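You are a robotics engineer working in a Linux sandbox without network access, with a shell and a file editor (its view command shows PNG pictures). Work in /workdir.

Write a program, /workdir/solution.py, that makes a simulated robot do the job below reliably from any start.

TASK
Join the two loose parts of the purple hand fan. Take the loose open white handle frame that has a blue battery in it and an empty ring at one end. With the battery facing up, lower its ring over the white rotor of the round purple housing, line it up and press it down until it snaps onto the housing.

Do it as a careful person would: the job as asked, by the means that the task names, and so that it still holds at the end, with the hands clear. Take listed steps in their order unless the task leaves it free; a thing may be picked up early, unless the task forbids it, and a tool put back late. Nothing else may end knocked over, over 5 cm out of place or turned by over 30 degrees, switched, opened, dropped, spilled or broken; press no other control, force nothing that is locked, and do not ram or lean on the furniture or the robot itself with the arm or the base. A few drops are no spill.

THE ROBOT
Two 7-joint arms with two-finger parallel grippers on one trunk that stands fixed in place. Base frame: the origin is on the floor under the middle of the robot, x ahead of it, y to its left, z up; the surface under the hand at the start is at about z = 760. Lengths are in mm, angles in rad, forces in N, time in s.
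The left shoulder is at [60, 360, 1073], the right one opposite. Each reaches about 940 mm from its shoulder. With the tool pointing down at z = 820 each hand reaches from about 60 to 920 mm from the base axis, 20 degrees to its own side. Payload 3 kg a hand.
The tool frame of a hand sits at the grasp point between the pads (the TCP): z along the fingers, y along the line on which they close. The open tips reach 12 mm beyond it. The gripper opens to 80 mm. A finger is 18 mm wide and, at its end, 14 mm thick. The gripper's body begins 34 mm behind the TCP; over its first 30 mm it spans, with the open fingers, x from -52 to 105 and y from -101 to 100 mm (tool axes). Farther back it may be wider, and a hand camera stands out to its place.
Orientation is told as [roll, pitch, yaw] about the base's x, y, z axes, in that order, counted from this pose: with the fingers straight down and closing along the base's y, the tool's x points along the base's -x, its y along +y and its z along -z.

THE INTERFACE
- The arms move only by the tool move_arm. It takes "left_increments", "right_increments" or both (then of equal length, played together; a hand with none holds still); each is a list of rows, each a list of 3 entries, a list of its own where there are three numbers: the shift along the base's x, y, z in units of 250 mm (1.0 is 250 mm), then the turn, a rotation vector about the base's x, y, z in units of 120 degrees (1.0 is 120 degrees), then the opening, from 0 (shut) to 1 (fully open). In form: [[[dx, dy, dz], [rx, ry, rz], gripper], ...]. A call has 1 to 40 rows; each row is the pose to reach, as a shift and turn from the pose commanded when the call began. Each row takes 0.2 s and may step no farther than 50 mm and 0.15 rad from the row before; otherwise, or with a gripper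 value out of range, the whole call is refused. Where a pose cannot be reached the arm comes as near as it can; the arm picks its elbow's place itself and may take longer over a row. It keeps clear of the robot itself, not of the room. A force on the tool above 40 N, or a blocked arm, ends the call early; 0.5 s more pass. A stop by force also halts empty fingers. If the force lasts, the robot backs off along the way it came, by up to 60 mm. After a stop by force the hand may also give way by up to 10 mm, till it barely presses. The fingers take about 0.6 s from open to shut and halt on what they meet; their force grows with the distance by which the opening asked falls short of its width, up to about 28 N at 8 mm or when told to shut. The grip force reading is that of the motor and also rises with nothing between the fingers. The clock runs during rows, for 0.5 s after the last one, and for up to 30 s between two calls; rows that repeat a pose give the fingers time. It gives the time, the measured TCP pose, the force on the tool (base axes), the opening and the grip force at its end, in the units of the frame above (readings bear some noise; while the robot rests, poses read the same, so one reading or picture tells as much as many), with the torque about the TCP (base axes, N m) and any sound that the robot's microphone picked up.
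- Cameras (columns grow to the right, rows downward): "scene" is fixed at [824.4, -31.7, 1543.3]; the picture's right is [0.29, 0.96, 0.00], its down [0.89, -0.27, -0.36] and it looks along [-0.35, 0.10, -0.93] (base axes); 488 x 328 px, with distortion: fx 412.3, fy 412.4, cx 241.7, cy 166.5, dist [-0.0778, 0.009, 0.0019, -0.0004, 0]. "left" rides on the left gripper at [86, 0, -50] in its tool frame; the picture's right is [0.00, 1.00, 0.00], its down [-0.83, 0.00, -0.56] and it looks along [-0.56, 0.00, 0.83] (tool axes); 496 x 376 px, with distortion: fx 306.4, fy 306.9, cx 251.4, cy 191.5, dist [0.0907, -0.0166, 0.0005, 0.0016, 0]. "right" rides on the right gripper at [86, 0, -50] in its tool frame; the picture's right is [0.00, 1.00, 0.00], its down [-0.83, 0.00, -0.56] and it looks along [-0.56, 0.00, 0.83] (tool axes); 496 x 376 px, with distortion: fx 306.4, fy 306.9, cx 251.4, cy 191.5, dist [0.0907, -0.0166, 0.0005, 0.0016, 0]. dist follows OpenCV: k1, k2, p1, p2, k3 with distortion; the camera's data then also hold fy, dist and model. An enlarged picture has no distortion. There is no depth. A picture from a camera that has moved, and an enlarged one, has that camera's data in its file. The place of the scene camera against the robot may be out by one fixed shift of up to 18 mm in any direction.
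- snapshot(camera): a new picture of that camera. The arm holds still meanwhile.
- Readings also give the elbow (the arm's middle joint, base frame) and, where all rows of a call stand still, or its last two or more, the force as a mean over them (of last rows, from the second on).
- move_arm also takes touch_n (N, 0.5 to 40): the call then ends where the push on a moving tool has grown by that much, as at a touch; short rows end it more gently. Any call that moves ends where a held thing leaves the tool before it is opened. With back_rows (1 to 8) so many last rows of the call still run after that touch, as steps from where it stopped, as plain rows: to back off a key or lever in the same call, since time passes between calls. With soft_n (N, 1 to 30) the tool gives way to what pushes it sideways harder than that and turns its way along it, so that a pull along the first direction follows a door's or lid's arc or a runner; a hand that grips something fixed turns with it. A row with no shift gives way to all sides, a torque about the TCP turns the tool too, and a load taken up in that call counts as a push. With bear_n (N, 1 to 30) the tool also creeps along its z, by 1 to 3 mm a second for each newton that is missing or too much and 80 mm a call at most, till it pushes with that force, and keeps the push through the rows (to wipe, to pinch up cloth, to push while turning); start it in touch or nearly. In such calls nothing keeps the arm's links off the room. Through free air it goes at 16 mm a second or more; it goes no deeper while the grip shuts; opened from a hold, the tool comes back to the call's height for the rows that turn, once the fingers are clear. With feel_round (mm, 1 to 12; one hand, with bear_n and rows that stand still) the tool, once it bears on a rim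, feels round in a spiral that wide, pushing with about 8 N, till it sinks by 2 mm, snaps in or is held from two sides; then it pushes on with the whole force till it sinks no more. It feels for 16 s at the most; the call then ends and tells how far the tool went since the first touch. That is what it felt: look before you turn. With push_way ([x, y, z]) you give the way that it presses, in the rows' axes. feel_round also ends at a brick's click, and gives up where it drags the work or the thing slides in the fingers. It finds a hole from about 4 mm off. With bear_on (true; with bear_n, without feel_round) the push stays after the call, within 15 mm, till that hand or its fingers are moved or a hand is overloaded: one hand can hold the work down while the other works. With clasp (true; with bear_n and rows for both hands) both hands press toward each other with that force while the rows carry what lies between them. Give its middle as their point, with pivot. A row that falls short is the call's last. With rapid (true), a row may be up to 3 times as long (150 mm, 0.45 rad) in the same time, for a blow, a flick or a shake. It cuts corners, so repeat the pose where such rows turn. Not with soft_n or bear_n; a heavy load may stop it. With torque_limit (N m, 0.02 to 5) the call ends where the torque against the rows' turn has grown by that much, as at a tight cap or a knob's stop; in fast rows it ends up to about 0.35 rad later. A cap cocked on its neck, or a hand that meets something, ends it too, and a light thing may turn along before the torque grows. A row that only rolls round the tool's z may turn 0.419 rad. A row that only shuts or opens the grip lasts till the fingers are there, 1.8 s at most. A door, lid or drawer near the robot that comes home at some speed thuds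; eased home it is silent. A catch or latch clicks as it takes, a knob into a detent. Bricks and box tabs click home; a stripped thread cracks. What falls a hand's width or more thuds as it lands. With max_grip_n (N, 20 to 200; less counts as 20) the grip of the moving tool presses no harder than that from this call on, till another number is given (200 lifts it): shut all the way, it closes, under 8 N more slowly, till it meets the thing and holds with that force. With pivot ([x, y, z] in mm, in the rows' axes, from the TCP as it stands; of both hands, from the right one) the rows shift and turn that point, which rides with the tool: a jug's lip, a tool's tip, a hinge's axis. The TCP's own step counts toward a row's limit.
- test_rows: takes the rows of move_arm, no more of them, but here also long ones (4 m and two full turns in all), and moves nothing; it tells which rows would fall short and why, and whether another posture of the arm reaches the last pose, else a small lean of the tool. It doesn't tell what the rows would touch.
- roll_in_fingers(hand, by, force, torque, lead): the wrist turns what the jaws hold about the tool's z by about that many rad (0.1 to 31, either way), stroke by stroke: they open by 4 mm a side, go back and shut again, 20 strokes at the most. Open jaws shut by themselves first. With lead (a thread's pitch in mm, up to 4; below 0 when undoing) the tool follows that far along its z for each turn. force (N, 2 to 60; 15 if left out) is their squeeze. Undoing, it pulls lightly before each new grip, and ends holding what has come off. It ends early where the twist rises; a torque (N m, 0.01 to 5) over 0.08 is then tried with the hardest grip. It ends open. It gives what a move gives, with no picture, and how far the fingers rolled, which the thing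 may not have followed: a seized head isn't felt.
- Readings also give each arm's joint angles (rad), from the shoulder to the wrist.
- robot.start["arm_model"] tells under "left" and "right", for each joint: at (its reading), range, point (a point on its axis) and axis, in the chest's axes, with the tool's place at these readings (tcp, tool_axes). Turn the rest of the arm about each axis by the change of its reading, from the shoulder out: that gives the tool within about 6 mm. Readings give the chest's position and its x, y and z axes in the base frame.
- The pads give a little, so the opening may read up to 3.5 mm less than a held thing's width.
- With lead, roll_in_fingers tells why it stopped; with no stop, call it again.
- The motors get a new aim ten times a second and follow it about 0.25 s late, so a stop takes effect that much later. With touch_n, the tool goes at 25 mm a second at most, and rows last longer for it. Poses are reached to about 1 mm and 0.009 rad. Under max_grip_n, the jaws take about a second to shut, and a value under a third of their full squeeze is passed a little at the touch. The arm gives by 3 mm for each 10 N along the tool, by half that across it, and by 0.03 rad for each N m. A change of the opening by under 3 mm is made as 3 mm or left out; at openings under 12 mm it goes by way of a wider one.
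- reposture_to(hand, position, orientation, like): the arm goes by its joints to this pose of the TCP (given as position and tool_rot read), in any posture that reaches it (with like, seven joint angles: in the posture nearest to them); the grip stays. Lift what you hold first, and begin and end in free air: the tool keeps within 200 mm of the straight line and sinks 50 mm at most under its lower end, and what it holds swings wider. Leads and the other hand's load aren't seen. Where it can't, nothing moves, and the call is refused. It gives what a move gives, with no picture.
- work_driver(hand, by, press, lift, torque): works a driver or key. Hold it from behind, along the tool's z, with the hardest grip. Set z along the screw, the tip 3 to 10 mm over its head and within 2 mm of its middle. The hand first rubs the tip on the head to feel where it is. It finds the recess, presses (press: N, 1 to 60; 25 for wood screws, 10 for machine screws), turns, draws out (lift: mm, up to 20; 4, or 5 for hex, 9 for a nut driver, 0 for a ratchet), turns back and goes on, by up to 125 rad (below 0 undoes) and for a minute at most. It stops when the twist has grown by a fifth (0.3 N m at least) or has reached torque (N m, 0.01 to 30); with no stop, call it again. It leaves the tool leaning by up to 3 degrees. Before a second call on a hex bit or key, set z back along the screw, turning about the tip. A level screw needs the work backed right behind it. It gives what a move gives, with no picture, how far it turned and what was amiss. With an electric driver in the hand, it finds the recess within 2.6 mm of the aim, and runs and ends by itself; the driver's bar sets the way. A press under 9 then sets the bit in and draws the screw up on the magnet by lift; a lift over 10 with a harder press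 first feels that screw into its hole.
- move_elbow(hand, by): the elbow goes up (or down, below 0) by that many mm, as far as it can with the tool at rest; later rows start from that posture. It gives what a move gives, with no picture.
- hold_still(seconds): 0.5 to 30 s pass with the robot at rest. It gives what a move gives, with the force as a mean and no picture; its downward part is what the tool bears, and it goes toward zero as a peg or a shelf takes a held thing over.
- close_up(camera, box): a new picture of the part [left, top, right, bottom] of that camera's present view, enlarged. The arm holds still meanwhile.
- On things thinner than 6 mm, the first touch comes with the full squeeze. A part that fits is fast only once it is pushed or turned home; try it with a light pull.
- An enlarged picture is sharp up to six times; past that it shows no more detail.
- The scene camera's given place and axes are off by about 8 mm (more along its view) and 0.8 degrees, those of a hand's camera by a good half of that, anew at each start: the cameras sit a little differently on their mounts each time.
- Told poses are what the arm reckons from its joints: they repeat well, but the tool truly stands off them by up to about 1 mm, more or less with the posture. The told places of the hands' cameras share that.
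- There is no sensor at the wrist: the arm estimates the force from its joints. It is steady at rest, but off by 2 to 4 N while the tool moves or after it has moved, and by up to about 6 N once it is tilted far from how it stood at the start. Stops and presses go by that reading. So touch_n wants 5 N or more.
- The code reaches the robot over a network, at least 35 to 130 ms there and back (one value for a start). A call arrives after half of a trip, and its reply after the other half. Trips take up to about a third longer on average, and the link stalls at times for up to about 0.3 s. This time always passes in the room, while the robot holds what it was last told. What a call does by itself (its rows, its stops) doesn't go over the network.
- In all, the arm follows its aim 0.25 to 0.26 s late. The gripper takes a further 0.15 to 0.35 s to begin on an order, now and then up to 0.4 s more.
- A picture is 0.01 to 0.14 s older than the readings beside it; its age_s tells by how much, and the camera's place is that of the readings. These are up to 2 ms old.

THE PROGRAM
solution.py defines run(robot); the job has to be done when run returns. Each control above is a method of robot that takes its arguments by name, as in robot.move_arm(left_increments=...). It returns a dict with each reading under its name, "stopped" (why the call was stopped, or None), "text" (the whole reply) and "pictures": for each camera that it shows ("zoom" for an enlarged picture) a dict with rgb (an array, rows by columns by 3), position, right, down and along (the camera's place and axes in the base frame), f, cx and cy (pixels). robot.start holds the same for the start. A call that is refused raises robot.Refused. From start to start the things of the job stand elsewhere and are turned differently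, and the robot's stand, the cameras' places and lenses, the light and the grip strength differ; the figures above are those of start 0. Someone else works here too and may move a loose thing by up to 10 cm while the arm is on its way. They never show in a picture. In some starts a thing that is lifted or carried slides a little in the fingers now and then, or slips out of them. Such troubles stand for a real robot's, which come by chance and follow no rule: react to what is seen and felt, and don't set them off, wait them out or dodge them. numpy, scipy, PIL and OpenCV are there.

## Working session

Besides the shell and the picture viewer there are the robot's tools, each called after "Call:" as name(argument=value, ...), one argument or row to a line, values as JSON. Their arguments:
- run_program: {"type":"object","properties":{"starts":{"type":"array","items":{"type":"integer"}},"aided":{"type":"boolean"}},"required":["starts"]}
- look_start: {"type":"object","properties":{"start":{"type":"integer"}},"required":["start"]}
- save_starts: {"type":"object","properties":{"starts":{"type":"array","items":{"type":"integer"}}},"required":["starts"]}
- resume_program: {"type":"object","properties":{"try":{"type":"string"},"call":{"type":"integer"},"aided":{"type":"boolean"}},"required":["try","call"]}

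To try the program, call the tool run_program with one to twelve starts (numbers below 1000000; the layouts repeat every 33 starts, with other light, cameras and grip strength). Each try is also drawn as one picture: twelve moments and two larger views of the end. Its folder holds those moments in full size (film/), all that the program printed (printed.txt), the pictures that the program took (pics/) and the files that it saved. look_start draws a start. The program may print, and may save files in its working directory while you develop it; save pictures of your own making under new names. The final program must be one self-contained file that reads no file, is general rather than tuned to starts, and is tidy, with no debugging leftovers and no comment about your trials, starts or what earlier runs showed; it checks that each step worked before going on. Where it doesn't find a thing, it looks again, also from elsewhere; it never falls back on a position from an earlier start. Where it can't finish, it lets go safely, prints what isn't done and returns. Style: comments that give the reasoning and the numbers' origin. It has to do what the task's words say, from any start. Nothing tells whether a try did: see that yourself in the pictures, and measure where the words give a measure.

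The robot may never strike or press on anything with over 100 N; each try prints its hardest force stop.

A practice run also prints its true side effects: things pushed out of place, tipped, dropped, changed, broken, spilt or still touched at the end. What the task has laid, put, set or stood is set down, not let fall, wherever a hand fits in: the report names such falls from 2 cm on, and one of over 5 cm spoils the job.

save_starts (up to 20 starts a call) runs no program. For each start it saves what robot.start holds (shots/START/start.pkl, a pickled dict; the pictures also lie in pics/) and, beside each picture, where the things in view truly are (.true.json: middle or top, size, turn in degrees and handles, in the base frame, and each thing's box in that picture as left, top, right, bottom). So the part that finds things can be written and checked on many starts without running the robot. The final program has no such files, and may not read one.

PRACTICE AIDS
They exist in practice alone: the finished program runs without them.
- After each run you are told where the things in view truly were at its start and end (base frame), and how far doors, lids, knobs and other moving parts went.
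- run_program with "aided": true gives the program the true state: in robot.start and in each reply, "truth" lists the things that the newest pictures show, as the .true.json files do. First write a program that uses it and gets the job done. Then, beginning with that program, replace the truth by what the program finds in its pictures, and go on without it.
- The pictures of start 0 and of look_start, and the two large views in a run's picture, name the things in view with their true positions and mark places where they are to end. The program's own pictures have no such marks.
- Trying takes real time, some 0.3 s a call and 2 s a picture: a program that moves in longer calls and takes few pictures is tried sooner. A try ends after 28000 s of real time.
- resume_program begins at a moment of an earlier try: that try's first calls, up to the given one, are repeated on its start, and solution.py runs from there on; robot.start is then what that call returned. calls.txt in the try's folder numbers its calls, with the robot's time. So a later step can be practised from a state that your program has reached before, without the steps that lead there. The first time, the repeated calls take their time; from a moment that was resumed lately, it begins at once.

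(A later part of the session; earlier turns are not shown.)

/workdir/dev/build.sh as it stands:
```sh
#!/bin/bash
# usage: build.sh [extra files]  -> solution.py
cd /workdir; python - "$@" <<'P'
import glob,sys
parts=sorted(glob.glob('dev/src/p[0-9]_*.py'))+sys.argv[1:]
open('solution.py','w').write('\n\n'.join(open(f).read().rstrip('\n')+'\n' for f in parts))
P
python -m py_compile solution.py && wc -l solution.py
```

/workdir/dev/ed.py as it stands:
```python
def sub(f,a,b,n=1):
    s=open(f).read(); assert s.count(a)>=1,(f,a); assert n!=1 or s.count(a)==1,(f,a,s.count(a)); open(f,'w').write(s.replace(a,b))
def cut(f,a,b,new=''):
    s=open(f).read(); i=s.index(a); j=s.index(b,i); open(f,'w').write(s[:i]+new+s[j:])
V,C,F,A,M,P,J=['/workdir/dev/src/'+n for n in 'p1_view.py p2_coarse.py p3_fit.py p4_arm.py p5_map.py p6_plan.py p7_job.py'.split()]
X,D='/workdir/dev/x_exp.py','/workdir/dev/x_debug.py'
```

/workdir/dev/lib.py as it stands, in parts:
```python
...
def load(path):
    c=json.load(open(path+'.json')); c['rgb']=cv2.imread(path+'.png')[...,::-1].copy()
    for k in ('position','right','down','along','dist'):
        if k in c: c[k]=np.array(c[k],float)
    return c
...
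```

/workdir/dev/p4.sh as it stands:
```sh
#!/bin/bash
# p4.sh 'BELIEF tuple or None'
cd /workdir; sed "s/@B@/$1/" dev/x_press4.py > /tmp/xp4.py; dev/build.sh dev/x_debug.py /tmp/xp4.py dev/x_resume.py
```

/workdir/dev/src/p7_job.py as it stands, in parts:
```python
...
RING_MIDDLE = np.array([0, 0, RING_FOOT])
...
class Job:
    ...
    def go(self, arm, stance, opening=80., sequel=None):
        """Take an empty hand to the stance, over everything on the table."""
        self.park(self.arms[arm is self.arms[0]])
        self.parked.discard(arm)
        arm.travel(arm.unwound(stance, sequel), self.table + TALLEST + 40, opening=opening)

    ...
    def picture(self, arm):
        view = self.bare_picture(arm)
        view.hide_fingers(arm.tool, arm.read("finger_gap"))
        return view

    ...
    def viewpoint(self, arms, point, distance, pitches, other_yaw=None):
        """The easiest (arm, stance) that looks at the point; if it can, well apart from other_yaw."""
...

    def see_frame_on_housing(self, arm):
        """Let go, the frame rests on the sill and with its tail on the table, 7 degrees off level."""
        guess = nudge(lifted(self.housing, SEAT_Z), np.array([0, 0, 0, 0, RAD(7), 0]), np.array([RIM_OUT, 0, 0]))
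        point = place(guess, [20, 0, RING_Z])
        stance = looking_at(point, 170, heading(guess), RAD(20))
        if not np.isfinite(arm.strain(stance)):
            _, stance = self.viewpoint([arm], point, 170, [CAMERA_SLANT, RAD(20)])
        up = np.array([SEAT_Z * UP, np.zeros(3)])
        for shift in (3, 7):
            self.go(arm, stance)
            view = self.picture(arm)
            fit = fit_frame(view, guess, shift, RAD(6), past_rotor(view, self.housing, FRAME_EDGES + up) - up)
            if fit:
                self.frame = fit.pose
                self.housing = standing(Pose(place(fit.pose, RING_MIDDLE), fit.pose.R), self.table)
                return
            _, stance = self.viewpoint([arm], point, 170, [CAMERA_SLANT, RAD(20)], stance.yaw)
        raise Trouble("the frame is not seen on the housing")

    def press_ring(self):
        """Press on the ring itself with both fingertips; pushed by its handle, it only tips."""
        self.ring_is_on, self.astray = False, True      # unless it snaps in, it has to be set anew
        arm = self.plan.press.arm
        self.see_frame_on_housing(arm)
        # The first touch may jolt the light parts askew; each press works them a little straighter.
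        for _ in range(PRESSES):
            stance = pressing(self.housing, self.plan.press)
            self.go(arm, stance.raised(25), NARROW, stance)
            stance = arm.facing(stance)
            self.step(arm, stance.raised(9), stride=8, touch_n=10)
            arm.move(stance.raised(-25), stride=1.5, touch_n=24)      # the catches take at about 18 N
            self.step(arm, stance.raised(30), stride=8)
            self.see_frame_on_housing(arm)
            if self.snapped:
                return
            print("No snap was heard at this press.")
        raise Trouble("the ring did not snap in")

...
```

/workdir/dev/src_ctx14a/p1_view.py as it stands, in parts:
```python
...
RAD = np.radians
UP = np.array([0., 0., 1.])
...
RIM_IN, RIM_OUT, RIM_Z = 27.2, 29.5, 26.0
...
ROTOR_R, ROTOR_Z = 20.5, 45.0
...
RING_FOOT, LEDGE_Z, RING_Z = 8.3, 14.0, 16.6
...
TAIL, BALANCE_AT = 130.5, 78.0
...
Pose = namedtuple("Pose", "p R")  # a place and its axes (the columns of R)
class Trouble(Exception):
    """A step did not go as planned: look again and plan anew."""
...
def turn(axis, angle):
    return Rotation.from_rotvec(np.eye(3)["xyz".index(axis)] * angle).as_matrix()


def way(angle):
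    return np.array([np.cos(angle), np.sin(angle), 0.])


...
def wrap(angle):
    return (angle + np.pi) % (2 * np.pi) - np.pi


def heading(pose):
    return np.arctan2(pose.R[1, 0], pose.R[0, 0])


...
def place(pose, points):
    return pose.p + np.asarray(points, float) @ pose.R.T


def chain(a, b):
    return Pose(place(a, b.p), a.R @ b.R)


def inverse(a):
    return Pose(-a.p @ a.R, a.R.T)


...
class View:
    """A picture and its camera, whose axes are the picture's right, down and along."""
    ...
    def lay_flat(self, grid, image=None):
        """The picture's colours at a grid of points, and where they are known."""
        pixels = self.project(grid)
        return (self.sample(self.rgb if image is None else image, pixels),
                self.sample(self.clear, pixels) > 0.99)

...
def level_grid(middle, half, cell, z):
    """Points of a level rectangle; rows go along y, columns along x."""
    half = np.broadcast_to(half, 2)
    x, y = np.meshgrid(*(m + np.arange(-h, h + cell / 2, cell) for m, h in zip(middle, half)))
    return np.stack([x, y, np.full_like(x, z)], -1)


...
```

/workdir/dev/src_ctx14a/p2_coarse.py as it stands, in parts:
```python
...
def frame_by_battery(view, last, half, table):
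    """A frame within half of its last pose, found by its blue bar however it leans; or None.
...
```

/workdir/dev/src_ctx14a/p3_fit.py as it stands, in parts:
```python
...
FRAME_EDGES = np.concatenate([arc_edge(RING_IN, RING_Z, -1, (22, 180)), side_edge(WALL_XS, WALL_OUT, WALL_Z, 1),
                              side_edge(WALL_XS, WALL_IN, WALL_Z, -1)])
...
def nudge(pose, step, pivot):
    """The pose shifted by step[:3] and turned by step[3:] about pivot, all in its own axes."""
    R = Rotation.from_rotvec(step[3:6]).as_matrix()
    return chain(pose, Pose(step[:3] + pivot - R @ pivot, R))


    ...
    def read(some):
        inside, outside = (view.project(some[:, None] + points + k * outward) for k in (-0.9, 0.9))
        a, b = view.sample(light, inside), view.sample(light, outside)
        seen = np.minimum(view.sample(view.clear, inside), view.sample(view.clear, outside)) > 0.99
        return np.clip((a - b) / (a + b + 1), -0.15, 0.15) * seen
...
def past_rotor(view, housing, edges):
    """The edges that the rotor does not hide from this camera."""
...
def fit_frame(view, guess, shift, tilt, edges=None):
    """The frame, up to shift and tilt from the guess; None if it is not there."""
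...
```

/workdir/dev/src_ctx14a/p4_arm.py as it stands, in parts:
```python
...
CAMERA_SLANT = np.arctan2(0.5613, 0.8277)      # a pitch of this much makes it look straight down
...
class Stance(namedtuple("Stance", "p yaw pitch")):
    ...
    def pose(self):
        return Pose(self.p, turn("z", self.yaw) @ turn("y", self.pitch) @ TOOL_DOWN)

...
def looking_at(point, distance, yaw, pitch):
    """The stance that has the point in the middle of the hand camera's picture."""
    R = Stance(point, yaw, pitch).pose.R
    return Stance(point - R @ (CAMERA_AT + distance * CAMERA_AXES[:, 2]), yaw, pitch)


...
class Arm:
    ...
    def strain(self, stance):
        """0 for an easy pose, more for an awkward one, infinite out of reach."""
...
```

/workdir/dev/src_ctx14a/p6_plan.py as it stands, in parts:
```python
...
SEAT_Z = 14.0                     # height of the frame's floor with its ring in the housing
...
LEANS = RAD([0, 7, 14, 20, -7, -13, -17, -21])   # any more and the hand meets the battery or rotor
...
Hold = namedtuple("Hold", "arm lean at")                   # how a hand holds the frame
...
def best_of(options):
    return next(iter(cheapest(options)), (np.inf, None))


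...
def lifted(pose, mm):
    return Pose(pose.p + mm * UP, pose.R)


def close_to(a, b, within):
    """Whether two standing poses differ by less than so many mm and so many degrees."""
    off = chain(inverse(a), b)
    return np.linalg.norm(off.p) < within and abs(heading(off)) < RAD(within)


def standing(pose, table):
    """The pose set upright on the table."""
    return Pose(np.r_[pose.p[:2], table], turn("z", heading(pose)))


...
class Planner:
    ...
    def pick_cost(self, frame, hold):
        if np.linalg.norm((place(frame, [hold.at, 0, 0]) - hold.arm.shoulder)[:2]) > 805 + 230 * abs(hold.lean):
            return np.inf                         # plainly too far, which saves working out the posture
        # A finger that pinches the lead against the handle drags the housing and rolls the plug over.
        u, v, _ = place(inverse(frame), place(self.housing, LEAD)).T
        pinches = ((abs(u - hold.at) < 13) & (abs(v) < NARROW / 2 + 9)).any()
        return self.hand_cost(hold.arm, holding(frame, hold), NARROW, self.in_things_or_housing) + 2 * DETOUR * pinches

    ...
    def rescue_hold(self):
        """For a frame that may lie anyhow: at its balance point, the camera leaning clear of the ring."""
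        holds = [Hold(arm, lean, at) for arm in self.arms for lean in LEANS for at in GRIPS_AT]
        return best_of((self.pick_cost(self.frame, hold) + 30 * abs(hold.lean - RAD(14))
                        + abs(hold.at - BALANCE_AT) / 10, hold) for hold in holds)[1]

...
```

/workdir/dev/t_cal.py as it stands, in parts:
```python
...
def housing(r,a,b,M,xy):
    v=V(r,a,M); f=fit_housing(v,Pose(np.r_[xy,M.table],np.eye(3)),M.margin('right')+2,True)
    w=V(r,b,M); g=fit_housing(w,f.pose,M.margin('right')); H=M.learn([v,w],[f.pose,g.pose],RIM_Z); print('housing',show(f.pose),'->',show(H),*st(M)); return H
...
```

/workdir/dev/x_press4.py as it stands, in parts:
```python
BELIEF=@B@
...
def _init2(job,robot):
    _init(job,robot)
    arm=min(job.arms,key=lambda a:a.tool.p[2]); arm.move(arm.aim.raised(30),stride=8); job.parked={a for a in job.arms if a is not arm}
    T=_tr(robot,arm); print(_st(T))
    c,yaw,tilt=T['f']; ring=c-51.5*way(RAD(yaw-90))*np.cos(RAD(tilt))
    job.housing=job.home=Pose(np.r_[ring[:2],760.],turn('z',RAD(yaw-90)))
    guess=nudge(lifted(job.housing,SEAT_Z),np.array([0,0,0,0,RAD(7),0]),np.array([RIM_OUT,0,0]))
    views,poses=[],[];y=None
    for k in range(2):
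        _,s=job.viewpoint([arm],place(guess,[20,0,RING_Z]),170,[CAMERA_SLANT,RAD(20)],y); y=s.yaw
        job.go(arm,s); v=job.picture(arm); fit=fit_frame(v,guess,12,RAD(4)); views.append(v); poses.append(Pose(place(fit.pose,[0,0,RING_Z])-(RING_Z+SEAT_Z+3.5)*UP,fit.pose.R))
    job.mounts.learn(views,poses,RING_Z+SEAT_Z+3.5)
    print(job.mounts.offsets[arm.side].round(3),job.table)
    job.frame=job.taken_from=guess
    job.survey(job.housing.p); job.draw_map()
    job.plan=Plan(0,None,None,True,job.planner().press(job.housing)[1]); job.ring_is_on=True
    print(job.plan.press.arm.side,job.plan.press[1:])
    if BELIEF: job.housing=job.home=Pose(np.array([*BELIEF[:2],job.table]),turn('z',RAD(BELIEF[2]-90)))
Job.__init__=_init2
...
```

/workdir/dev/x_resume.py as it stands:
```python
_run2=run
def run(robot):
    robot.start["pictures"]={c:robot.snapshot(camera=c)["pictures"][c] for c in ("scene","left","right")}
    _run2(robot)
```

Call:
resume_program(
  try="099_start268",
  call=63,
  aided=true,
)

```text
start 268: the program ran to its end; ended at 360 s after 123 calls; force stops 0; side effects: cooler was pushed out of place; picture: runs/112_start268/film.png
truly, at the start (base frame, mm): motor housing middle [735.0, -70.0, 773.0], turned -91.0 degrees; square hanging loop middle [629.0, -226.0, 761.0], turned 159.0 degrees; fan rotor middle [735.0, -70.0, 793.0], turned to 0.0 degrees (shut 0.0, open 360.0); motor lead middle [694.0, -76.0, 775.0]; motor plug middle [678.0, -93.0, 763.0], turned -103.0 degrees; screw tray middle [745.0, -360.0, 773.0], turned -131.0 degrees; screw tray middle [670.0, -408.0, 773.0], turned -129.0 degrees; round hanging loop middle [835.0, -112.0, 769.0], turned -115.0 degrees; cooling plate middle [712.0, -30.0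, 762.0], turned -157.0 degrees; battery cell middle [768.0, 38.0, 772.0], turned -135.0 degrees; rear shell middle [914.0, -149.0, 793.0], turned -115.0 degrees; handle frame middle [914.0, -149.0, 781.0], turned -115.0 degrees; fan button middle [790.0, -8.0, 768.0], slid to -0.0 (shut 0.0, open 1.0); handle frame middle [793.0, 14.0, 771.0], turned -135.0 degrees; fan rotor middle [960.0, -171.0, 796.0], turned to -0.0 degrees (shut 0.0, open 360.0); hand fan middle [962.0, -172.0, 776.0], turned -115.0 degrees
truly, at the end (base frame, mm): motor housing middle [750.0, -78.0, 776.0], turned -49.0 degrees; driver bit middle [539.0, -559.0, 778.0], turned to 0.0 degrees (shut 0.0, open 360.0); small screw middle [556.0, -489.0, 761.0], turned -149.0 degrees; small screw middle [556.0, -482.0, 761.0], turned 141.0 degrees; small screw middle [562.0, -472.0, 761.0], turned -124.0 degrees; small screw middle [554.0, -468.0, 761.0], turned 91.0 degrees; small screw middle [545.0, -469.0, 761.0], turned 81.0 degrees; small screw middle [552.0, -456.0, 761.0], turned -94.0 degrees; small screw middle [544.0, -457.0, 761.0], turned -67.0 degrees; electric screwdriver middle [440.0, -510.0, 778.0], turned -116.0 degrees; screw tray middle [670.0, -408.0, 773.0], turned -129.0 degrees; air speed tester middle [492.0, -786.0, 778.0], turned -135.0 degrees; vane wheel middle [560.0, -800.0, 783.0], turned to 0.0 degrees (shut 0.0, open 360.0); screw tray middle [745.0, -360.0, 773.0], turned -131.0 degrees; rear shell middle [734.0, 622.0, 663.0], turned 135.0 degrees; rear shell middle [711.0, 671.0, 663.0], turned -45.0 degrees
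truly, parts that move: fan rotor turns from 0 (shut) to 360 (open) degrees: 0 at the start, 0 to 0 on the way, 0 at the end; fan button slides from 0 (shut) to 1 (open) mm: -0 at the start, -0 to -0 on the way, -0 at the end; fan rotor turns from 0 (shut) to 360 (open) degrees: -0 at the start, -0 to -0 on the way, -0 at the end; fan rotor turns from 0 (shut) to 360 (open) degrees: 0 at the start, 0 to 0 on the way, 0 at the end; fan rotor turns from 0 (shut) to 360 (open) degrees: -45.4 at the start, -45.4 to -45.4 on the way, -45.4 at the end; fan rotor turns from 0 (shut) to 360 (open) degrees: -43.9 at the start, -44.5 to -43.9 on the way, -44.5 at the end; fan rotor turns from 0 (shut) to 360 (open) degrees: -44.4 at the start, -44.4 to -44.4 on the way, -44.4 at the end; fan rotor turns from 0 (shut) to 360 (open) degrees: -44 at the start, -44 to -43.8 on the way, -43.8 at the end
h[748, -78, 773]/-46/0 f[714, -116, 781]/-41/8
[ 1.2   4.84  3.58 -0.    0.    0.  ] 760.1172906071594
right (np.float64(0.0), np.float64(-0.4363323129985824))
  seen [747.6 -78.6 760.1] -41.2 h[748, -78, 773]/-46/0 f[714, -116, 781]/-41/8 p[705, -75, 763]/-39/4
  seen [749.  -78.6 760.1] -43.3 h[748, -78, 773]/-46/0 f[714, -115, 781]/-43/8 p[705, -75, 762]/-43/2
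No snap was heard at this press.
  seen [750.3 -78.6 760.1] -43.9 h[750, -78, 773]/-46/0 f[715, -115, 782]/-44/8 p[707, -75, 762]/-48/1
No snap was heard at this press.
  seen [751.9 -78.4 760.1] -44.5 h[751, -77, 773]/-47/0 f[716, -114, 781]/-45/8 p[708, -75, 762]/-52/0
No snap was heard at this press.
Trouble: the ring did not snap in.
  along? before [751.9 -78.4 760.1] h[751, -78, 773]/-47/0 f[716, -114, 781]/-45/8 p[708, -75, 762]/-52/0 at 70 14
  -> False h[751, -77, 773]/-48/0 f[715, -114, 805]/-45/8 p[708, -73, 762]/-55/0
  seen [750.2 -77.7 760.3] -49.0 h[751, -77, 773]/-48/0 f[711, -111, 780]/-49/7 p[708, -73, 762]/-55/0
  seen [749.2 -79.  760.3] -48.5 h[750, -78, 776]/-49/7 f[711, -112, 781]/-49/7 p[708, -73, 762]/-60/2
The frame is snapped onto the housing.
```

```bash
cd /workdir && cp dev/final_candidate_6.py solution.py; cat dev/lib.py | head -40; sed -n '/^class View/,/def depth/p' dev/src/p1_view.py | head -50; cat runs/099_start268/pics/086_right.json | head -c 700
```

```text
import json,glob,os,sys,numpy as np,cv2
for f in sorted(glob.glob('/workdir/dev/src/p[1-6]_*.py')): exec(open(f).read())
np.set_printoptions(precision=2,suppress=True,linewidth=200)
def load(path):
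    c=json.load(open(path+'.json')); c['rgb']=cv2.imread(path+'.png')[...,::-1].copy()
    for k in ('position','right','down','along','dist'):
        if k in c: c[k]=np.array(c[k],float)
    return c
MOUNT_R=np.array([[0,1,0],[-.8277,0,-.5613],[-.5613,0,.8277]]).T
def tool_of(v):
    R=v.told.R@MOUNT_R.T; return Pose(v.told.p-R@[86,0,-50],R)
def draw(v,pose,edges,S=2,col=(0,0,255),im=None):
    if im is None:
        im=cv2.resize((v.rgb[...,::-1]*(0.4+0.6*v.clear[...,None])).astype('u1'),None,fx=S,fy=S,interpolation=cv2.INTER_CUBIC)
    for p in v.project(place(pose,edges[:,0])): cv2.circle(im,tuple(np.round((p+.5)*S-.5).astype(int).tolist()),1 if S>1 else 0,col,-1)
    return im
def mont(ims,cols,out='/workdir/dev/m.png'):
    ims=[cv2.resize(i,ims[0].shape[1::-1]) for i in ims]; ims+=[ims[0]*0]*(-len(ims)%cols); cv2.imwrite(out,np.vstack([np.hstack(ims[i:i+cols]) for i in range(0,len(ims),cols)]))
def show(P): return np.r_[P.p,np.degrees(Rotation.from_matrix(P.R).as_euler('xyz'))]
import pickle
def unview(d):
    v=View.__new__(View); v.__dict__.update(d); v.rgb=d['rgb'].astype('f4'); v.clear=d['clear'].astype('f4'); v.told=Pose(*d['told']); v.camera=Pose(*d['camera']); return v
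def runlog(n):
    return pickle.load(open(glob.glob(('/workdir/runs/%03d_*/log.pkl'%n if isinstance(n,int) else '/workdir/runs/%03d_start%s/log.pkl'%(int(n.split('.')[0]),n.split('.')[1])))[0],'rb'))
from collections import namedtuple
Survey = namedtuple("Survey", "middle views parts")
class FakeRobot:
    def __init__(s,n): s.start=pickle.load(open('/workdir/shots/%d/start.pkl'%n,'rb'))
def unplan(e):
    _,sv,table,h,f,home=e
    return [[unview(x) for x in vs] for vs in sv],table,Pose(*h),f and Pose(*f),Pose(*home)
def mapim(M,sv,h,f,S=2,box=(450,1050,-600,600)):
    rgb=np.zeros(M.grid.shape,'f4')
    for s in sv:
        a,k=s[0].lay_flat(M.grid); rgb[k]=a[k]
    hm=cv2.applyColorMap(np.clip(M.heights*3.5,0,255).astype('u1'),cv2.COLORMAP_JET)
    hm[(M.heights<7)]=60; hm[(M.heights<7)&M.bare]=(0,110,0); hm[(M.inside==0)&(M.heights<7)]=0
    ph=M.parts(h,f)>0; hm[ph&~ndimage.binary_erosion(ph)]=255
    r0,c0=M.cells(np.array([box[0],box[2],0.])); r1,c1=M.cells(np.array([box[1],box[3],0.]))
    cr=lambda a: cv2.resize(np.ascontiguousarray(a[r0:r1,c0:c1].transpose(1,0,2)),None,fx=S,fy=S,interpolation=cv2.INTER_NEAREST)
class View:
    """A picture and its camera, whose axes are the picture's right, down and along."""

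    def __init__(self, picture, side=None):
        self.side = side
        self.rgb = picture["rgb"].astype(np.float32)
        self.focal = np.array([picture["f"], picture.get("fy", picture["f"])])
        self.middle = np.array([picture["cx"], picture["cy"]])
        self.dist = picture.get("dist", np.zeros(5))
        axes = [picture[name] for name in ("right", "down", "along")]
        self.told = self.camera = Pose(np.array(picture["position"], float), np.array(axes, float).T)
        self.clear = np.ones(self.rgb.shape[:2], np.float32)

    def project(self, points):
        q = (np.asarray(points) - self.camera.p) @ self.camera.R
        # Points behind the camera are pushed far off the picture.
        xy = np.clip(q[..., :2] / np.maximum(q[..., 2:], 1e-3), -1.5, 1.5)
        x, y = xy[..., 0], xy[..., 1]
        k1, k2, p1, p2, k3 = self.dist
        r2 = x * x + y * y
        gain = 1 + r2 * (k1 + r2 * (k2 + r2 * k3))
        bent = np.stack([x * gain + 2 * p1 * x * y + p2 * (r2 + 2 * x * x),
                         y * gain + 2 * p2 * x * y + p1 * (r2 + 2 * y * y)], -1)
        return self.middle + self.focal * bent

    @staticmethod
    def sample(image, pixels):
        return cv2.remap(image, pixels.astype(np.float32), None, cv2.INTER_LINEAR)

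    def depth(self, points):
{"position": [767.7, -64.2, 957.8], "right": [0.4241, -0.9056, 0.0057], "down": [-0.8773, -0.4092, 0.251], "along": [-0.2249, -0.1114, -0.968], "f": 306.4, "cx": 251.4, "cy": 191.5, "fy": 306.9, "dist": [0.0907, -0.0166, 0.0005, 0.0016, 0], "model": "radial", "age_s": 0.036}
```

```bash
cd /workdir && cat > dev/t_bathead.py <<'P'
exec(open('/workdir/dev/lib.py').read())
import re
errs=[];none=0
for d in sorted(glob.glob('/workdir/runs/099_*')+glob.glob('/workdir/runs/079_*')+glob.glob('/workdir/runs/078_*')+glob.glob('/workdir/runs/066_*')+glob.glob('/workdir/runs/053_*')):
    fs=sorted(f[:-4] for f in glob.glob(d+'/pics/*.png') if re.search('(left|right)',f))
    fs=[fs[-2]] if '268' not in d else [d+f'/pics/{k}_right' for k in ('078','086','093','100','127')]
    for f in fs:
        v=View(load(f)); pt=v.camera.p+170*v.camera.R[:,2]
        if abs(pt[2]-790)>8: continue
        s=frame_by_battery(v,Pose(np.r_[pt[:2]-[86,0],760],np.eye(3)),130,760)
        if s is None: none+=1; print(f,'no battery'); continue
        b=place(s[0],[86,0,0]); h=heading(s[0])
        if (b-pt)@way(h)<0: h+=np.pi
        ring=np.r_[(b-86*way(h))[:2],760]
        H=Pose(ring,turn('z',h))
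        g=nudge(lifted(H,SEAT_Z),np.array([0,0,0,0,RAD(7),0]),np.array([RIM_OUT,0,0])); up=np.array([SEAT_Z*UP,np.zeros(3)])
        fit=fit_frame(v,g,9,RAD(6),past_rotor(v,H,FRAME_EDGES+up)-up)
        e=fit and round(np.degrees(wrap(heading(fit.pose)-h)),1)
        errs.append(e)
        if '268' in d or e is None or abs(e)>2.5: print(f[14:],round(np.degrees(wrap(h))),e,fit and round(fit.share,2))
print(none,errs)
P
python dev/t_bathead.py 2>&1 | sed 's/np.float64//g' | tail -30
```

```text
078_start245/pics/189_right -95 2.7 0.97
099_start265/pics/097_right 100 2.7 0.97
099_start268/pics/078_right -155 -0.6 0.96
099_start268/pics/086_right -131 0.1 0.96
099_start268/pics/093_right -130 -0.8 0.91
099_start268/pics/100_right -129 -0.3 0.91
099_start268/pics/127_right -128 -0.6 0.97
0 [(0.0), (0.4), (0.9), (0.6), (0.2), (0.5), (0.6), (0.1), (0.0), (-0.1), (0.2), (0.5), (0.3), (-0.1), (1.2), (0.7), (-0.1), (0.4), (1.5), (-0.1), (-0.8), (0.4), (0.9), (0.5), (-0.2), (2.3), (2.7), (0.1), (0.2), (0.7), (0.7), (-0.0), (-0.1), (2.4), (-0.2), (1.3), (-0.6), (0.0), (-0.4), (-0.0), (0.4), (0.7), (0.5), (0.6), (-0.3), (0.6), (-0.1), (2.7), (0.0), (0.3), (-0.6), (0.1), (-0.8), (-0.3), (-0.6), (1.9), (0.5), (-0.4), (0.3), (0.9), (0.1), (-0.2)]
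```

```bash
cd /workdir && cp -r dev/src dev/src_ctx15a && python - <<'P'
exec(open('dev/ed.py').read())
cut(J,"    def see_frame_on_housing(self, arm):","    def press_ring(self):",'''    def see_frame_on_housing(self, arm):
        point = place(resting_on(self.housing), [20, 0, RING_Z])
        stance = looking_at(point, 170, heading(self.housing), RAD(20))
        if not np.isfinite(arm.strain(stance)):
            _, stance = self.viewpoint([arm], point, 170, [CAMERA_SLANT, RAD(20)])
        up = np.array([SEAT_Z * UP, np.zeros(3)])
        for shift in (3, 7):
            self.go(arm, stance)
            view = self.picture(arm)
            # The parts may have swung round. The ring would not show it; the battery does, to 3 degrees.
            sighting = frame_by_battery(view, self.housing, 70, self.table)
            off = sighting and chain(inverse(self.housing), sighting[0])
            if off and np.linalg.norm(off.p) < 20 and abs(heading(off)) > RAD(5):
                self.housing = Pose(self.housing.p, sighting[0].R)
            edges = past_rotor(view, self.housing, FRAME_EDGES + up) - up
            fit = fit_frame(view, resting_on(self.housing), shift, RAD(6), edges)
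            if fit:
                self.frame = fit.pose
                self.housing = standing(Pose(place(fit.pose, RING_MIDDLE), fit.pose.R), self.table)
                return
            _, stance = self.viewpoint([arm], point, 170, [CAMERA_SLANT, RAD(20)], stance.yaw)
        raise Trouble("the frame is not seen on the housing")

''')
sub(P,'''def close_to(a, b, within):''','''def resting_on(housing):
    """Let go, the frame rests on the sill and with its tail on the table, 7 degrees off level."""
    return nudge(lifted(housing, SEAT_Z), np.array([0, 0, 0, 0, RAD(7), 0]), np.array([RIM_OUT, 0, 0]))


def close_to(a, b, within):''')
s=open('dev/x_press4.py').read()
s+='''
import inspect as _in
_AT=@AT@
if _AT:
    Planner.rescue_hold=lambda self: best_of((self.pick_cost(self.frame,h)+30*abs(h.lean-RAD(14)),h) for h in [Hold(a,l,_AT) for a in self.arms for l in LEANS])[1]
_pic=Job.picture
_PICS=[]
def _pic2(job,arm):
    v=_pic(job,arm); _PICS.append(v); return v
Job.picture=_pic2
_along3=Job.housing_comes_along
def _along4(job):
    _PICS.clear(); r=_along3(job); out=[]
    for rad in (14,18):
      rotor=level_grid(job.housing.p,rad,0.5,job.table+ROTOR_Z-5); o=[]
      for before,after in zip(_PICS,_PICS[1:]):
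        risen=rotor+after.camera.p-before.camera.p
        (was,stayed,rose),known=zip(before.lay_flat(rotor),after.lay_flat(rotor),after.lay_flat(risen)); known=np.all(known,0)
        o.append((round(float(np.abs(rose-was)[known].sum()/np.abs(stayed-was)[known].sum()),2),round(float(known.mean()),2)))
      out.append(o)
    print('  rose/stayed',out); return r
Job.housing_comes_along=_along4
'''
open('dev/x_press4.py','w').write(s)
P
sed -i 's|sed "s/@B@/$1/"|sed "s/@B@/$1/; s/@AT@/${2:-0}/"|' dev/p4.sh; sed -n '/def see_frame_on_housing/,/def housing_comes_along/p' dev/src/p7_job.py | head -32 | tail -12; dev/p4.sh '(750,-73,-65)' 84
```

```text
            _, stance = self.viewpoint([arm], point, 170, [CAMERA_SLANT, RAD(20)], stance.yaw)
        raise Trouble("the frame is not seen on the housing")

    def press_ring(self):
        """Press on the ring itself with both fingertips; pushed by its handle, it only tips."""
        self.ring_is_on, self.astray = False, True      # unless it snaps in, it has to be set anew
        arm = self.plan.press.arm
        self.see_frame_on_housing(arm)
        # The first touch may jolt the light parts askew; each press works them a little straighter.
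        for _ in range(PRESSES):
            stance = pressing(self.housing, self.plan.press)
            self.go(arm, stance.raised(25), NARROW, stance)
1886 solution.py
```

Call:
resume_program(
  try="099_start268",
  call=63,
  aided=true,
)

```text
start 268: the program ran to its end; ended at 224 s after 32 calls; force stops 0; side effects: cooler was pushed out of place; picture: runs/113_start268/film.png
truly, at the start (base frame, mm): motor housing middle [735.0, -70.0, 773.0], turned -91.0 degrees; square hanging loop middle [629.0, -226.0, 761.0], turned 159.0 degrees; fan rotor middle [735.0, -70.0, 793.0], turned to 0.0 degrees (shut 0.0, open 360.0); motor lead middle [694.0, -76.0, 775.0]; motor plug middle [678.0, -93.0, 763.0], turned -103.0 degrees; screw tray middle [745.0, -360.0, 773.0], turned -131.0 degrees; screw tray middle [670.0, -408.0, 773.0], turned -129.0 degrees; round hanging loop middle [835.0, -112.0, 769.0], turned -115.0 degrees; cooling plate middle [712.0, -30.0, 762.0], turned -157.0 degrees; battery cell middle [768.0, 38.0, 772.0], turned -135.0 degrees; rear shell middle [914.0, -149.0, 793.0], turned -115.0 degrees; handle frame middle [914.0, -149.0, 781.0], turned -115.0 degrees; fan button middle [790.0, -8.0, 768.0], slid to -0.0 (shut 0.0, open 1.0); handle frame middle [793.0, 14.0, 771.0], turned -135.0 degrees; fan rotor middle [960.0, -171.0, 796.0], turned to -0.0 degrees (shut 0.0, open 360.0); hand fan middle [962.0, -172.0, 776.0], turned -115.0 degrees
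truly, at the end (base frame, mm): motor housing middle [747.0, -78.0, 776.0], turned -44.0 degrees; driver bit middle [539.0, -559.0, 778.0], turned to 0.0 degrees (shut 0.0, open 360.0); small screw middle [556.0, -489.0, 761.0], turned -149.0 degrees; small screw middle [556.0, -482.0, 761.0], turned 141.0 degrees; small screw middle [562.0, -472.0, 761.0], turned -124.0 degrees; small screw middle [554.0, -468.0, 761.0], turned 91.0 degrees; small screw middle [545.0, -469.0, 761.0], turned 81.0 degrees; small screw middle [552.0, -456.0, 761.0], turned -94.0 degrees; small screw middle [544.0, -457.0, 761.0], turned -67.0 degrees; electric screwdriver middle [440.0, -510.0, 778.0], turned -116.0 degrees; screw tray middle [670.0, -408.0, 773.0], turned -129.0 degrees; air speed tester middle [492.0, -786.0, 778.0], turned -135.0 degrees; vane wheel middle [560.0, -800.0, 783.0], turned to 0.0 degrees (shut 0.0, open 360.0); screw tray middle [745.0, -360.0, 773.0], turned -131.0 degrees; rear shell middle [734.0, 622.0, 663.0], turned 135.0 degrees; rear shell middle [711.0, 671.0, 663.0], turned -45.0 degrees
truly, parts that move: fan rotor turns from 0 (shut) to 360 (open) degrees: 0 at the start, 0 to 0 on the way, 0 at the end; fan button slides from 0 (shut) to 1 (open) mm: -0 at the start, -0 to -0 on the way, -0 at the end; fan rotor turns from 0 (shut) to 360 (open) degrees: -0 at the start, -0 to -0 on the way, -0 at the end; fan rotor turns from 0 (shut) to 360 (open) degrees: 0 at the start, 0 to 0 on the way, 0 at the end; fan rotor turns from 0 (shut) to 360 (open) degrees: -45.4 at the start, -45.4 to -45.4 on the way, -45.4 at the end; fan rotor turns from 0 (shut) to 360 (open) degrees: -131.4 at the start, -131.4 to -131.4 on the way, -131.4 at the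 end; fan rotor turns from 0 (shut) to 360 (open) degrees: -131.5 at the start, -131.5 to -131.5 on the way, -131.5 at the end; fan rotor turns from 0 (shut) to 360 (open) degrees: -131.5 at the start, -131.5 to -131.5 on the way, -131.5 at the end
h[747, -77, 773]/-43/0 f[714, -117, 782]/-40/8
[ 1.36  4.78  5.89 -0.    0.    0.  ] 760.1944373871061
right (np.float64(0.0), np.float64(-0.4363323129985824))
  seen [746.1 -78.5 760.2] -39.4 h[747, -77, 773]/-43/0 f[714, -117, 782]/-40/8 p[704, -72, 762]/-51/0
  seen [746.1 -79.7 760.2] -40.8 h[747, -78, 776]/-44/7 f[713, -117, 781]/-41/7 p[705, -73, 762]/-57/3
The frame is snapped onto the housing.
```

```bash
cd /workdir && grep -n "snapshot" runs/112_start268/calls.txt | sed -n 14,40p | cut -d: -f2 | tr '\n' ';'; grep -n "recover_frame\|lay_frame_flat\|press_ring" runs/112_start268/log.txt; python - <<'P'
s=open('/workdir/dev/x_press4.py').read()
s=s.replace("    if BELIEF:","    if BELIEF=='rescue': job.see_frame_on_housing(arm); job.ring_is_on=False; job.astray=True\n    elif BELIEF:")
s=s.replace("    print('  rose/stayed',out); return r","    print('  rose/stayed',out)\n    if BELIEF=='rescue': raise SystemExit\n    return r")
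s+='''
_run4=run
def run(robot):
    try: _run4(robot)
    except SystemExit: pass
'''
open('/workdir/dev/x_press4.py','w').write(s)
P
```

```text
64 136.0 s snapshot;65 136.1 s snapshot;66 136.3 s snapshot;68 138.0 s snapshot;70 140.6 s snapshot;73 156.4 s snapshot;75 166.3 s snapshot;77 167.6 s snapshot;79 168.9 s snapshot;81 174.8 s snapshot;82 175.3 s snapshot;92 205.5 s snapshot;93 206.0 s snapshot;101 226.7 s snapshot;102 227.2 s snapshot;108 238.0 s snapshot;109 238.5 s snapshot;111 242.8 s snapshot;113 244.1 s snapshot;115 245.4 s snapshot;117 247.7 s snapshot;121 260.6 s snapshot;122 260.7 s snapshot;124 262.5 s snapshot;126 264.2 s snapshot;128 266.0 s snapshot;129 266.1 s snapshot;14:press_ring t 168.8 cpu 19
56:recover_frame t 237.9 cpu 21
65:lay_frame_flat t 247.5 cpu 25
139:press_ring t 337.9 cpu 38
```

```bash
cd /workdir && dev/p4.sh "'rescue'" 84
```

```text
1894 solution.py
```

Call:
resume_program(
  try="112_start268",
  call=107,
  aided=true,
)

```text
start 268: the program ran to its end; ended at 310 s after 37 calls; force stops 0; side effects: cooler was pushed out of place; frame is still touched; picture: runs/114_start268/film.png
truly, at the start (base frame, mm): motor housing middle [735.0, -70.0, 773.0], turned -91.0 degrees; square hanging loop middle [629.0, -226.0, 761.0], turned 159.0 degrees; fan rotor middle [735.0, -70.0, 793.0], turned to 0.0 degrees (shut 0.0, open 360.0); motor lead middle [694.0, -76.0, 775.0]; motor plug middle [678.0, -93.0, 763.0], turned -103.0 degrees; screw tray middle [745.0, -360.0, 773.0], turned -131.0 degrees; screw tray middle [670.0, -408.0, 773.0], turned -129.0 degrees; round hanging loop middle [835.0, -112.0, 769.0], turned -115.0 degrees; cooling plate middle [712.0, -30.0, 762.0], turned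 -157.0 degrees; battery cell middle [768.0, 38.0, 772.0], turned -135.0 degrees; rear shell middle [914.0, -149.0, 793.0], turned -115.0 degrees; handle frame middle [914.0, -149.0, 781.0], turned -115.0 degrees; fan button middle [790.0, -8.0, 768.0], slid to -0.0 (shut 0.0, open 1.0); handle frame middle [793.0, 14.0, 771.0], turned -135.0 degrees; fan rotor middle [960.0, -171.0, 796.0], turned to -0.0 degrees (shut 0.0, open 360.0); hand fan middle [962.0, -172.0, 776.0], turned -115.0 degrees
truly, at the end (base frame, mm): motor housing middle [750.0, -80.0, 776.0], turned -48.0 degrees; battery cell middle [692.0, -139.0, 786.0], turned -45.0 degrees; handle frame middle [716.0, -114.0, 789.0], turned -45.0 degrees; fan button middle [738.0, -116.0, 789.0], slid to -0.0 (shut 0.0, open 1.0); motor plug middle [698.0, -89.0, 765.0], turned 164.0 degrees; motor lead middle [718.0, -89.0, 779.0]; cooling plate middle [707.0, -73.0, 764.0], turned -63.0 degrees; fan rotor middle [751.0, -78.0, 796.0], turned to -44.3 degrees (shut 0.0, open 360.0); square hanging loop middle [629.0, -226.0, 761.0], turned 159.0 degrees; round hanging loop middle [835.0, -112.0, 769.0], turned -115.0 degrees; handle frame middle [914.0, -149.0, 781.0], turned -115.0 degrees; screw tray middle [745.0, -360.0, 773.0], turned -131.0 degrees; rear shell middle [914.0, -149.0, 793.0], turned -115.0 degrees; cooling plate middle [949.0, -134.0, 762.0], turned -153.0 degrees; fan rotor middle [960.0, -171.0, 796.0], turned to -0.0 degrees (shut 0.0, open 360.0); hand fan middle [962.0, -172.0, 776.0], turned -115.0 degrees
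truly, parts that move: fan rotor turns from 0 (shut) to 360 (open) degrees: 0 at the start, 0 to 0 on the way, 0 at the end; fan button slides from 0 (shut) to 1 (open) mm: -0 at the start, -0 to -0 on the way, -0 at the end; fan rotor turns from 0 (shut) to 360 (open) degrees: -0 at the start, -0 to -0 on the way, -0 at the end; fan rotor turns from 0 (shut) to 360 (open) degrees: 0 at the start, 0 to 0 on the way, 0 at the end; fan rotor turns from 0 (shut) to 360 (open) degrees: -45.4 at the start, -45.4 to -45.4 on the way, -45.4 at the end; fan rotor turns from 0 (shut) to 360 (open) degrees: -43.9 at the start, -44.5 to -43.9 on the way, -44.5 at the end; fan rotor turns from 0 (shut) to 360 (open) degrees: -44.4 at the start, -44.4 to -44.4 on the way, -44.4 at the end; fan rotor turns from 0 (shut) to 360 (open) degrees: -44 at the start, -44 to -43.8 on the way, -43.8 at the end
h[751, -77, 773]/-47/0 f[716, -114, 781]/-45/8 p[708, -75, 762]/-52/0
[ 1.37  4.67  2.98 -0.    0.    0.  ] 760.0990385576142
right (np.float64(0.0), np.float64(0.0))
  seen [752.  -78.1 760.1] -44.5 h[751, -77, 773]/-47/0 f[716, -114, 781]/-45/8 p[708, -75, 762]/-52/0
  along? before [752.  -78.1 760.1] h[751, -78, 773]/-46/0 f[716, -114, 781]/-45/8 p[708, -75, 762]/-52/0 at 84 14
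  -> True h[750, -80, 776]/-48/7 f[716, -114, 789]/-45/8 p[707, -73, 764]/-63/12
  rose/stayed [[(0.83, 0.16)], [(0.83, 0.22)]]
```

```bash
cd /workdir && dev/p4.sh "'rescue'" 56
```

```text
1894 solution.py
```

Call:
resume_program(
  try="112_start268",
  call=107,
  aided=true,
)

```text
start 268: the program ran to its end; ended at 314 s after 41 calls; force stops 0; side effects: cooler was pushed out of place; plug was pushed out of place; frame is still touched; picture: runs/115_start268/film.png
truly, at the start (base frame, mm): motor housing middle [735.0, -70.0, 773.0], turned -91.0 degrees; square hanging loop middle [629.0, -226.0, 761.0], turned 159.0 degrees; fan rotor middle [735.0, -70.0, 793.0], turned to 0.0 degrees (shut 0.0, open 360.0); motor lead middle [694.0, -76.0, 775.0]; motor plug middle [678.0, -93.0, 763.0], turned -103.0 degrees; screw tray middle [745.0, -360.0, 773.0], turned -131.0 degrees; screw tray middle [670.0, -408.0, 773.0], turned -129.0 degrees; round hanging loop middle [835.0, -112.0, 769.0], turned -115.0 degrees; cooling plate middle [712.0, -30.0, 762.0], turned -157.0 degrees; battery cell middle [768.0, 38.0, 772.0], turned -135.0 degrees; rear shell middle [914.0, -149.0, 793.0], turned -115.0 degrees; handle frame middle [914.0, -149.0, 781.0], turned -115.0 degrees; fan button middle [790.0, -8.0, 768.0], slid to -0.0 (shut 0.0, open 1.0); handle frame middle [793.0, 14.0, 771.0], turned -135.0 degrees; fan rotor middle [960.0, -171.0, 796.0], turned to -0.0 degrees (shut 0.0, open 360.0); hand fan middle [962.0, -172.0, 776.0], turned -115.0 degrees
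truly, at the end (base frame, mm): motor housing middle [751.0, -78.0, 773.0], turned -48.0 degrees; handle frame middle [716.0, -114.0, 805.0], turned -45.0 degrees; fan button middle [738.0, -116.0, 805.0], slid to -0.0 (shut 0.0, open 1.0); battery cell middle [691.0, -139.0, 802.0], turned -45.0 degrees; motor lead middle [716.0, -89.0, 774.0]; motor plug middle [693.0, -82.0, 765.0], turned 135.0 degrees; fan rotor middle [751.0, -78.0, 793.0], turned to -40.9 degrees (shut 0.0, open 360.0); cooling plate middle [708.0, -73.0, 762.0], turned -54.0 degrees; round hanging loop middle [835.0, -112.0, 769.0], turned -115.0 degrees; handle frame middle [914.0, -149.0, 781.0], turned -115.0 degrees; rear shell middle [914.0, -149.0, 793.0], turned -115.0 degrees; cooling plate middle [949.0, -134.0, 762.0], turned -153.0 degrees; screw tray middle [745.0, -360.0, 773.0], turned -131.0 degrees; fan rotor middle [960.0, -171.0, 796.0], turned to -0.0 degrees (shut 0.0, open 360.0); hand fan middle [962.0, -172.0, 776.0], turned -115.0 degrees; screw tray middle [670.0, -408.0, 773.0], turned -129.0 degrees
truly, parts that move: fan rotor turns from 0 (shut) to 360 (open) degrees: 0 at the start, 0 to 0 on the way, 0 at the end; fan button slides from 0 (shut) to 1 (open) mm: -0 at the start, -0 to -0 on the way, -0 at the end; fan rotor turns from 0 (shut) to 360 (open) degrees: -0 at the start, -0 to -0 on the way, -0 at the end; fan rotor turns from 0 (shut) to 360 (open) degrees: -43.6 at the start, -43.6 to -43.6 on the way, -43.6 at the end; fan rotor turns from 0 (shut) to 360 (open) degrees: -43.6 at the start, -43.6 to -43.2 on the way, -43.2 at the end; fan rotor turns from 0 (shut) to 360 (open) degrees: -43.2 at the start, -43.2 to -40.9 on the way, -40.9 at the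 end
h[751, -77, 773]/-47/0 f[716, -114, 781]/-45/8 p[708, -75, 762]/-52/0
[ 1.42  4.79  3.27 -0.   -0.    0.  ] 760.1082812427414
right (np.float64(0.0), np.float64(0.0))
  seen [751.7 -78.4 760.1] -44.5 h[751, -77, 773]/-47/0 f[716, -114, 781]/-45/8 p[708, -75, 762]/-52/0
  along? before [751.7 -78.4 760.1] h[751, -78, 773]/-47/0 f[716, -114, 781]/-45/8 p[708, -74, 762]/-52/0 at 56 14
  -> False h[751, -78, 773]/-48/0 f[716, -114, 805]/-45/8 p[708, -73, 762]/-54/0
  rose/stayed [[(1.97, 1.0), (2.09, 1.0), (1.76, 1.0)], [(1.43, 0.97), (1.7, 0.98), (1.5, 0.99)]]
```

```bash
cd /workdir && python - <<'P'
exec(open('dev/ed.py').read())
sub(P,'''        """For a frame that may lie anyhow: at its balance point, the camera leaning clear of the ring."""
''','''        """For a frame that may lie anyhow, the camera leaning clear of the ring.

        Just ahead of its balance point the frame hardly sags, and the camera still sees the rotor.
        """
''')
sub(P,"+ abs(hold.at - BALANCE_AT) / 10, hold) for hold in holds)[1]","+ abs(hold.at - (BALANCE_AT - 6)) / 10, hold) for hold in holds)[1]")
P
cat dev/x_exp.py | cut -c1-220; cat dev/exp.json; dev/build.sh dev/x_debug.py dev/x_exp.py
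```

```text
# ---- EXPERIMENTS (dev only): faults put in on purpose, chosen by layout
import json as _json, os as _os
_EXP=_json.load(open('/workdir/dev/exp.json'))
_E={'done':False}
def _which(robot):
    import glob
    me=np.r_[robot.start['left_position'],robot.start['right_position']]
    for k,v in _EXP.items():
        st=_pk.load(open('/workdir/shots/%s/start.pkl'%k,'rb'))
        if np.abs(np.r_[st['left_position'],st['right_position']]-me).max()<0.5: return v
def _once(kind):
    if _E['kind']==kind and not _E['done']:
        _E['done']=True; _log('EXPERIMENT',kind,_E['args']); return True
def _off(P,a): return Pose(P.p+[a[0],a[1],0],turn('z',RAD(a[2]))@P.R)
_pf=Job.pick_frame
def _pick(self,hold):
    if _once('frame_moved'): self.frame=_off(self.frame,_E['args'])
    _pf(self,hold)
Job.pick_frame=_pick
_sh=Job.shift_housing
def _shift(self,shift):
    if _once('housing_moved_shift'):
        a=_E['args']; self.housing=_off(self.housing,a); d=np.array([a[0],a[1],0])
        shift=Shift(shift.arm,shift.grip._replace(p=shift.grip.p+d),[s._replace(p=s.p+d) for s in shift.path])
    _sh(self,shift)
Job.shift_housing=_shift
_lr=Job.lower_ring
def _lower(self):
    arm=self.hold.arm
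    if _once('housing_moved'):
        self.housing=_off(self.housing,_E['args']); self.step(arm,self.ring_to(HOVER_Z),stride=15)
    if _once('beside'):
        a=_E['args']; c=self.carried()
        self.put_frame_down(standing(Pose(self.housing.p-c.R@[a[0],a[1],0],c.R),self.table)); self.astray=True
        raise Trouble('laid beside on purpose')
    if _once('drop'):
        a=_E['args']; self.line_up()
        self.step(arm,self.aim_for(chain(lifted(self.housing,HOVER_Z),Pose(np.array([a[0],a[1],0.]),turn('z',RAD(a[2]))))))
        arm.play([arm.aim]*5,60.); arm.play([arm.aim]*5,0.)
        raise Trouble('dropped on purpose')
    _lr(self)
Job.lower_ring=_lower
_cy=Job.carry
def _carry(self,goal):
    arm=self.hold.arm
    if _once('side'):
        a=_E['args']; self.step(arm,arm.aim.raised(a[1]))
        ax=way(arm.aim.yaw)*a[0]/120
        rows=[[[0,0,0],list(ax*k/10),0] for k in range(1,11)]+[[[0,0,0],list(ax),.9]]*5
        self.robot.move_arm(**{arm.side+'_increments':rows})
        arm.reading=self.robot.move_arm(**{arm.side+'_increments':[[[0,0,.1],[0,0,0],.9]]+[[[0,0,.2],list(-ax*k/10),0] for k in range(1,11)]+[[[0,0,.2],list(-ax),0]]*2})
        arm.adopt_reading(); arm.opening=0.
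        raise Trouble('dropped on purpose')
    _cy(self,goal)
Job.carry=_carry
_sr=Job.seat_ring
def _seat(self):
    arm=self.hold.arm
    if _once('misseat'):
        a=_E['args']; self.ring_is_on=True
        goal=lambda z: self.aim_for(chain(lifted(self.housing,z),Pose(np.array([a[0],a[1],0.]),turn('z',RAD(a[2])))))
        arm.move(goal(SEAT_Z+6),stride=2); arm.move(goal(SEAT_Z+2),stride=1.5,touch_n=10)
        return self.let_go()
    _sr(self)
Job.seat_ring=_seat
_pr=Job.press_ring
def _press(self):
    if _once('nopress'):
        self.see_frame_on_housing(self.hold.arm); self.ring_is_on,self.astray=False,True; raise Trouble('no press on purpose')
    _pr(self)
Job.press_ring=_press
_run2=run
def run(robot):
    v=_which(robot); _E['kind'],_E['args']=v[0],v[1:]; _run2(robot)
{"20": ["housing_moved", 40, 60, 20], "23": ["beside", 82, 60], "27": ["drop", 0, 0, 0], "32": ["beside", 75, -54], "56": ["drop", -40, 0, 0], "7": ["misseat", 2.5, 0, 0], "9": ["misseat", 0, 0, 8], "11": ["nopress"], "53": ["side", 45, 45], "42": ["side", 35, 40], "60": ["side", -50, 48], "43": ["housing_moved", -15, 10, 25]}1896 solution.py
```

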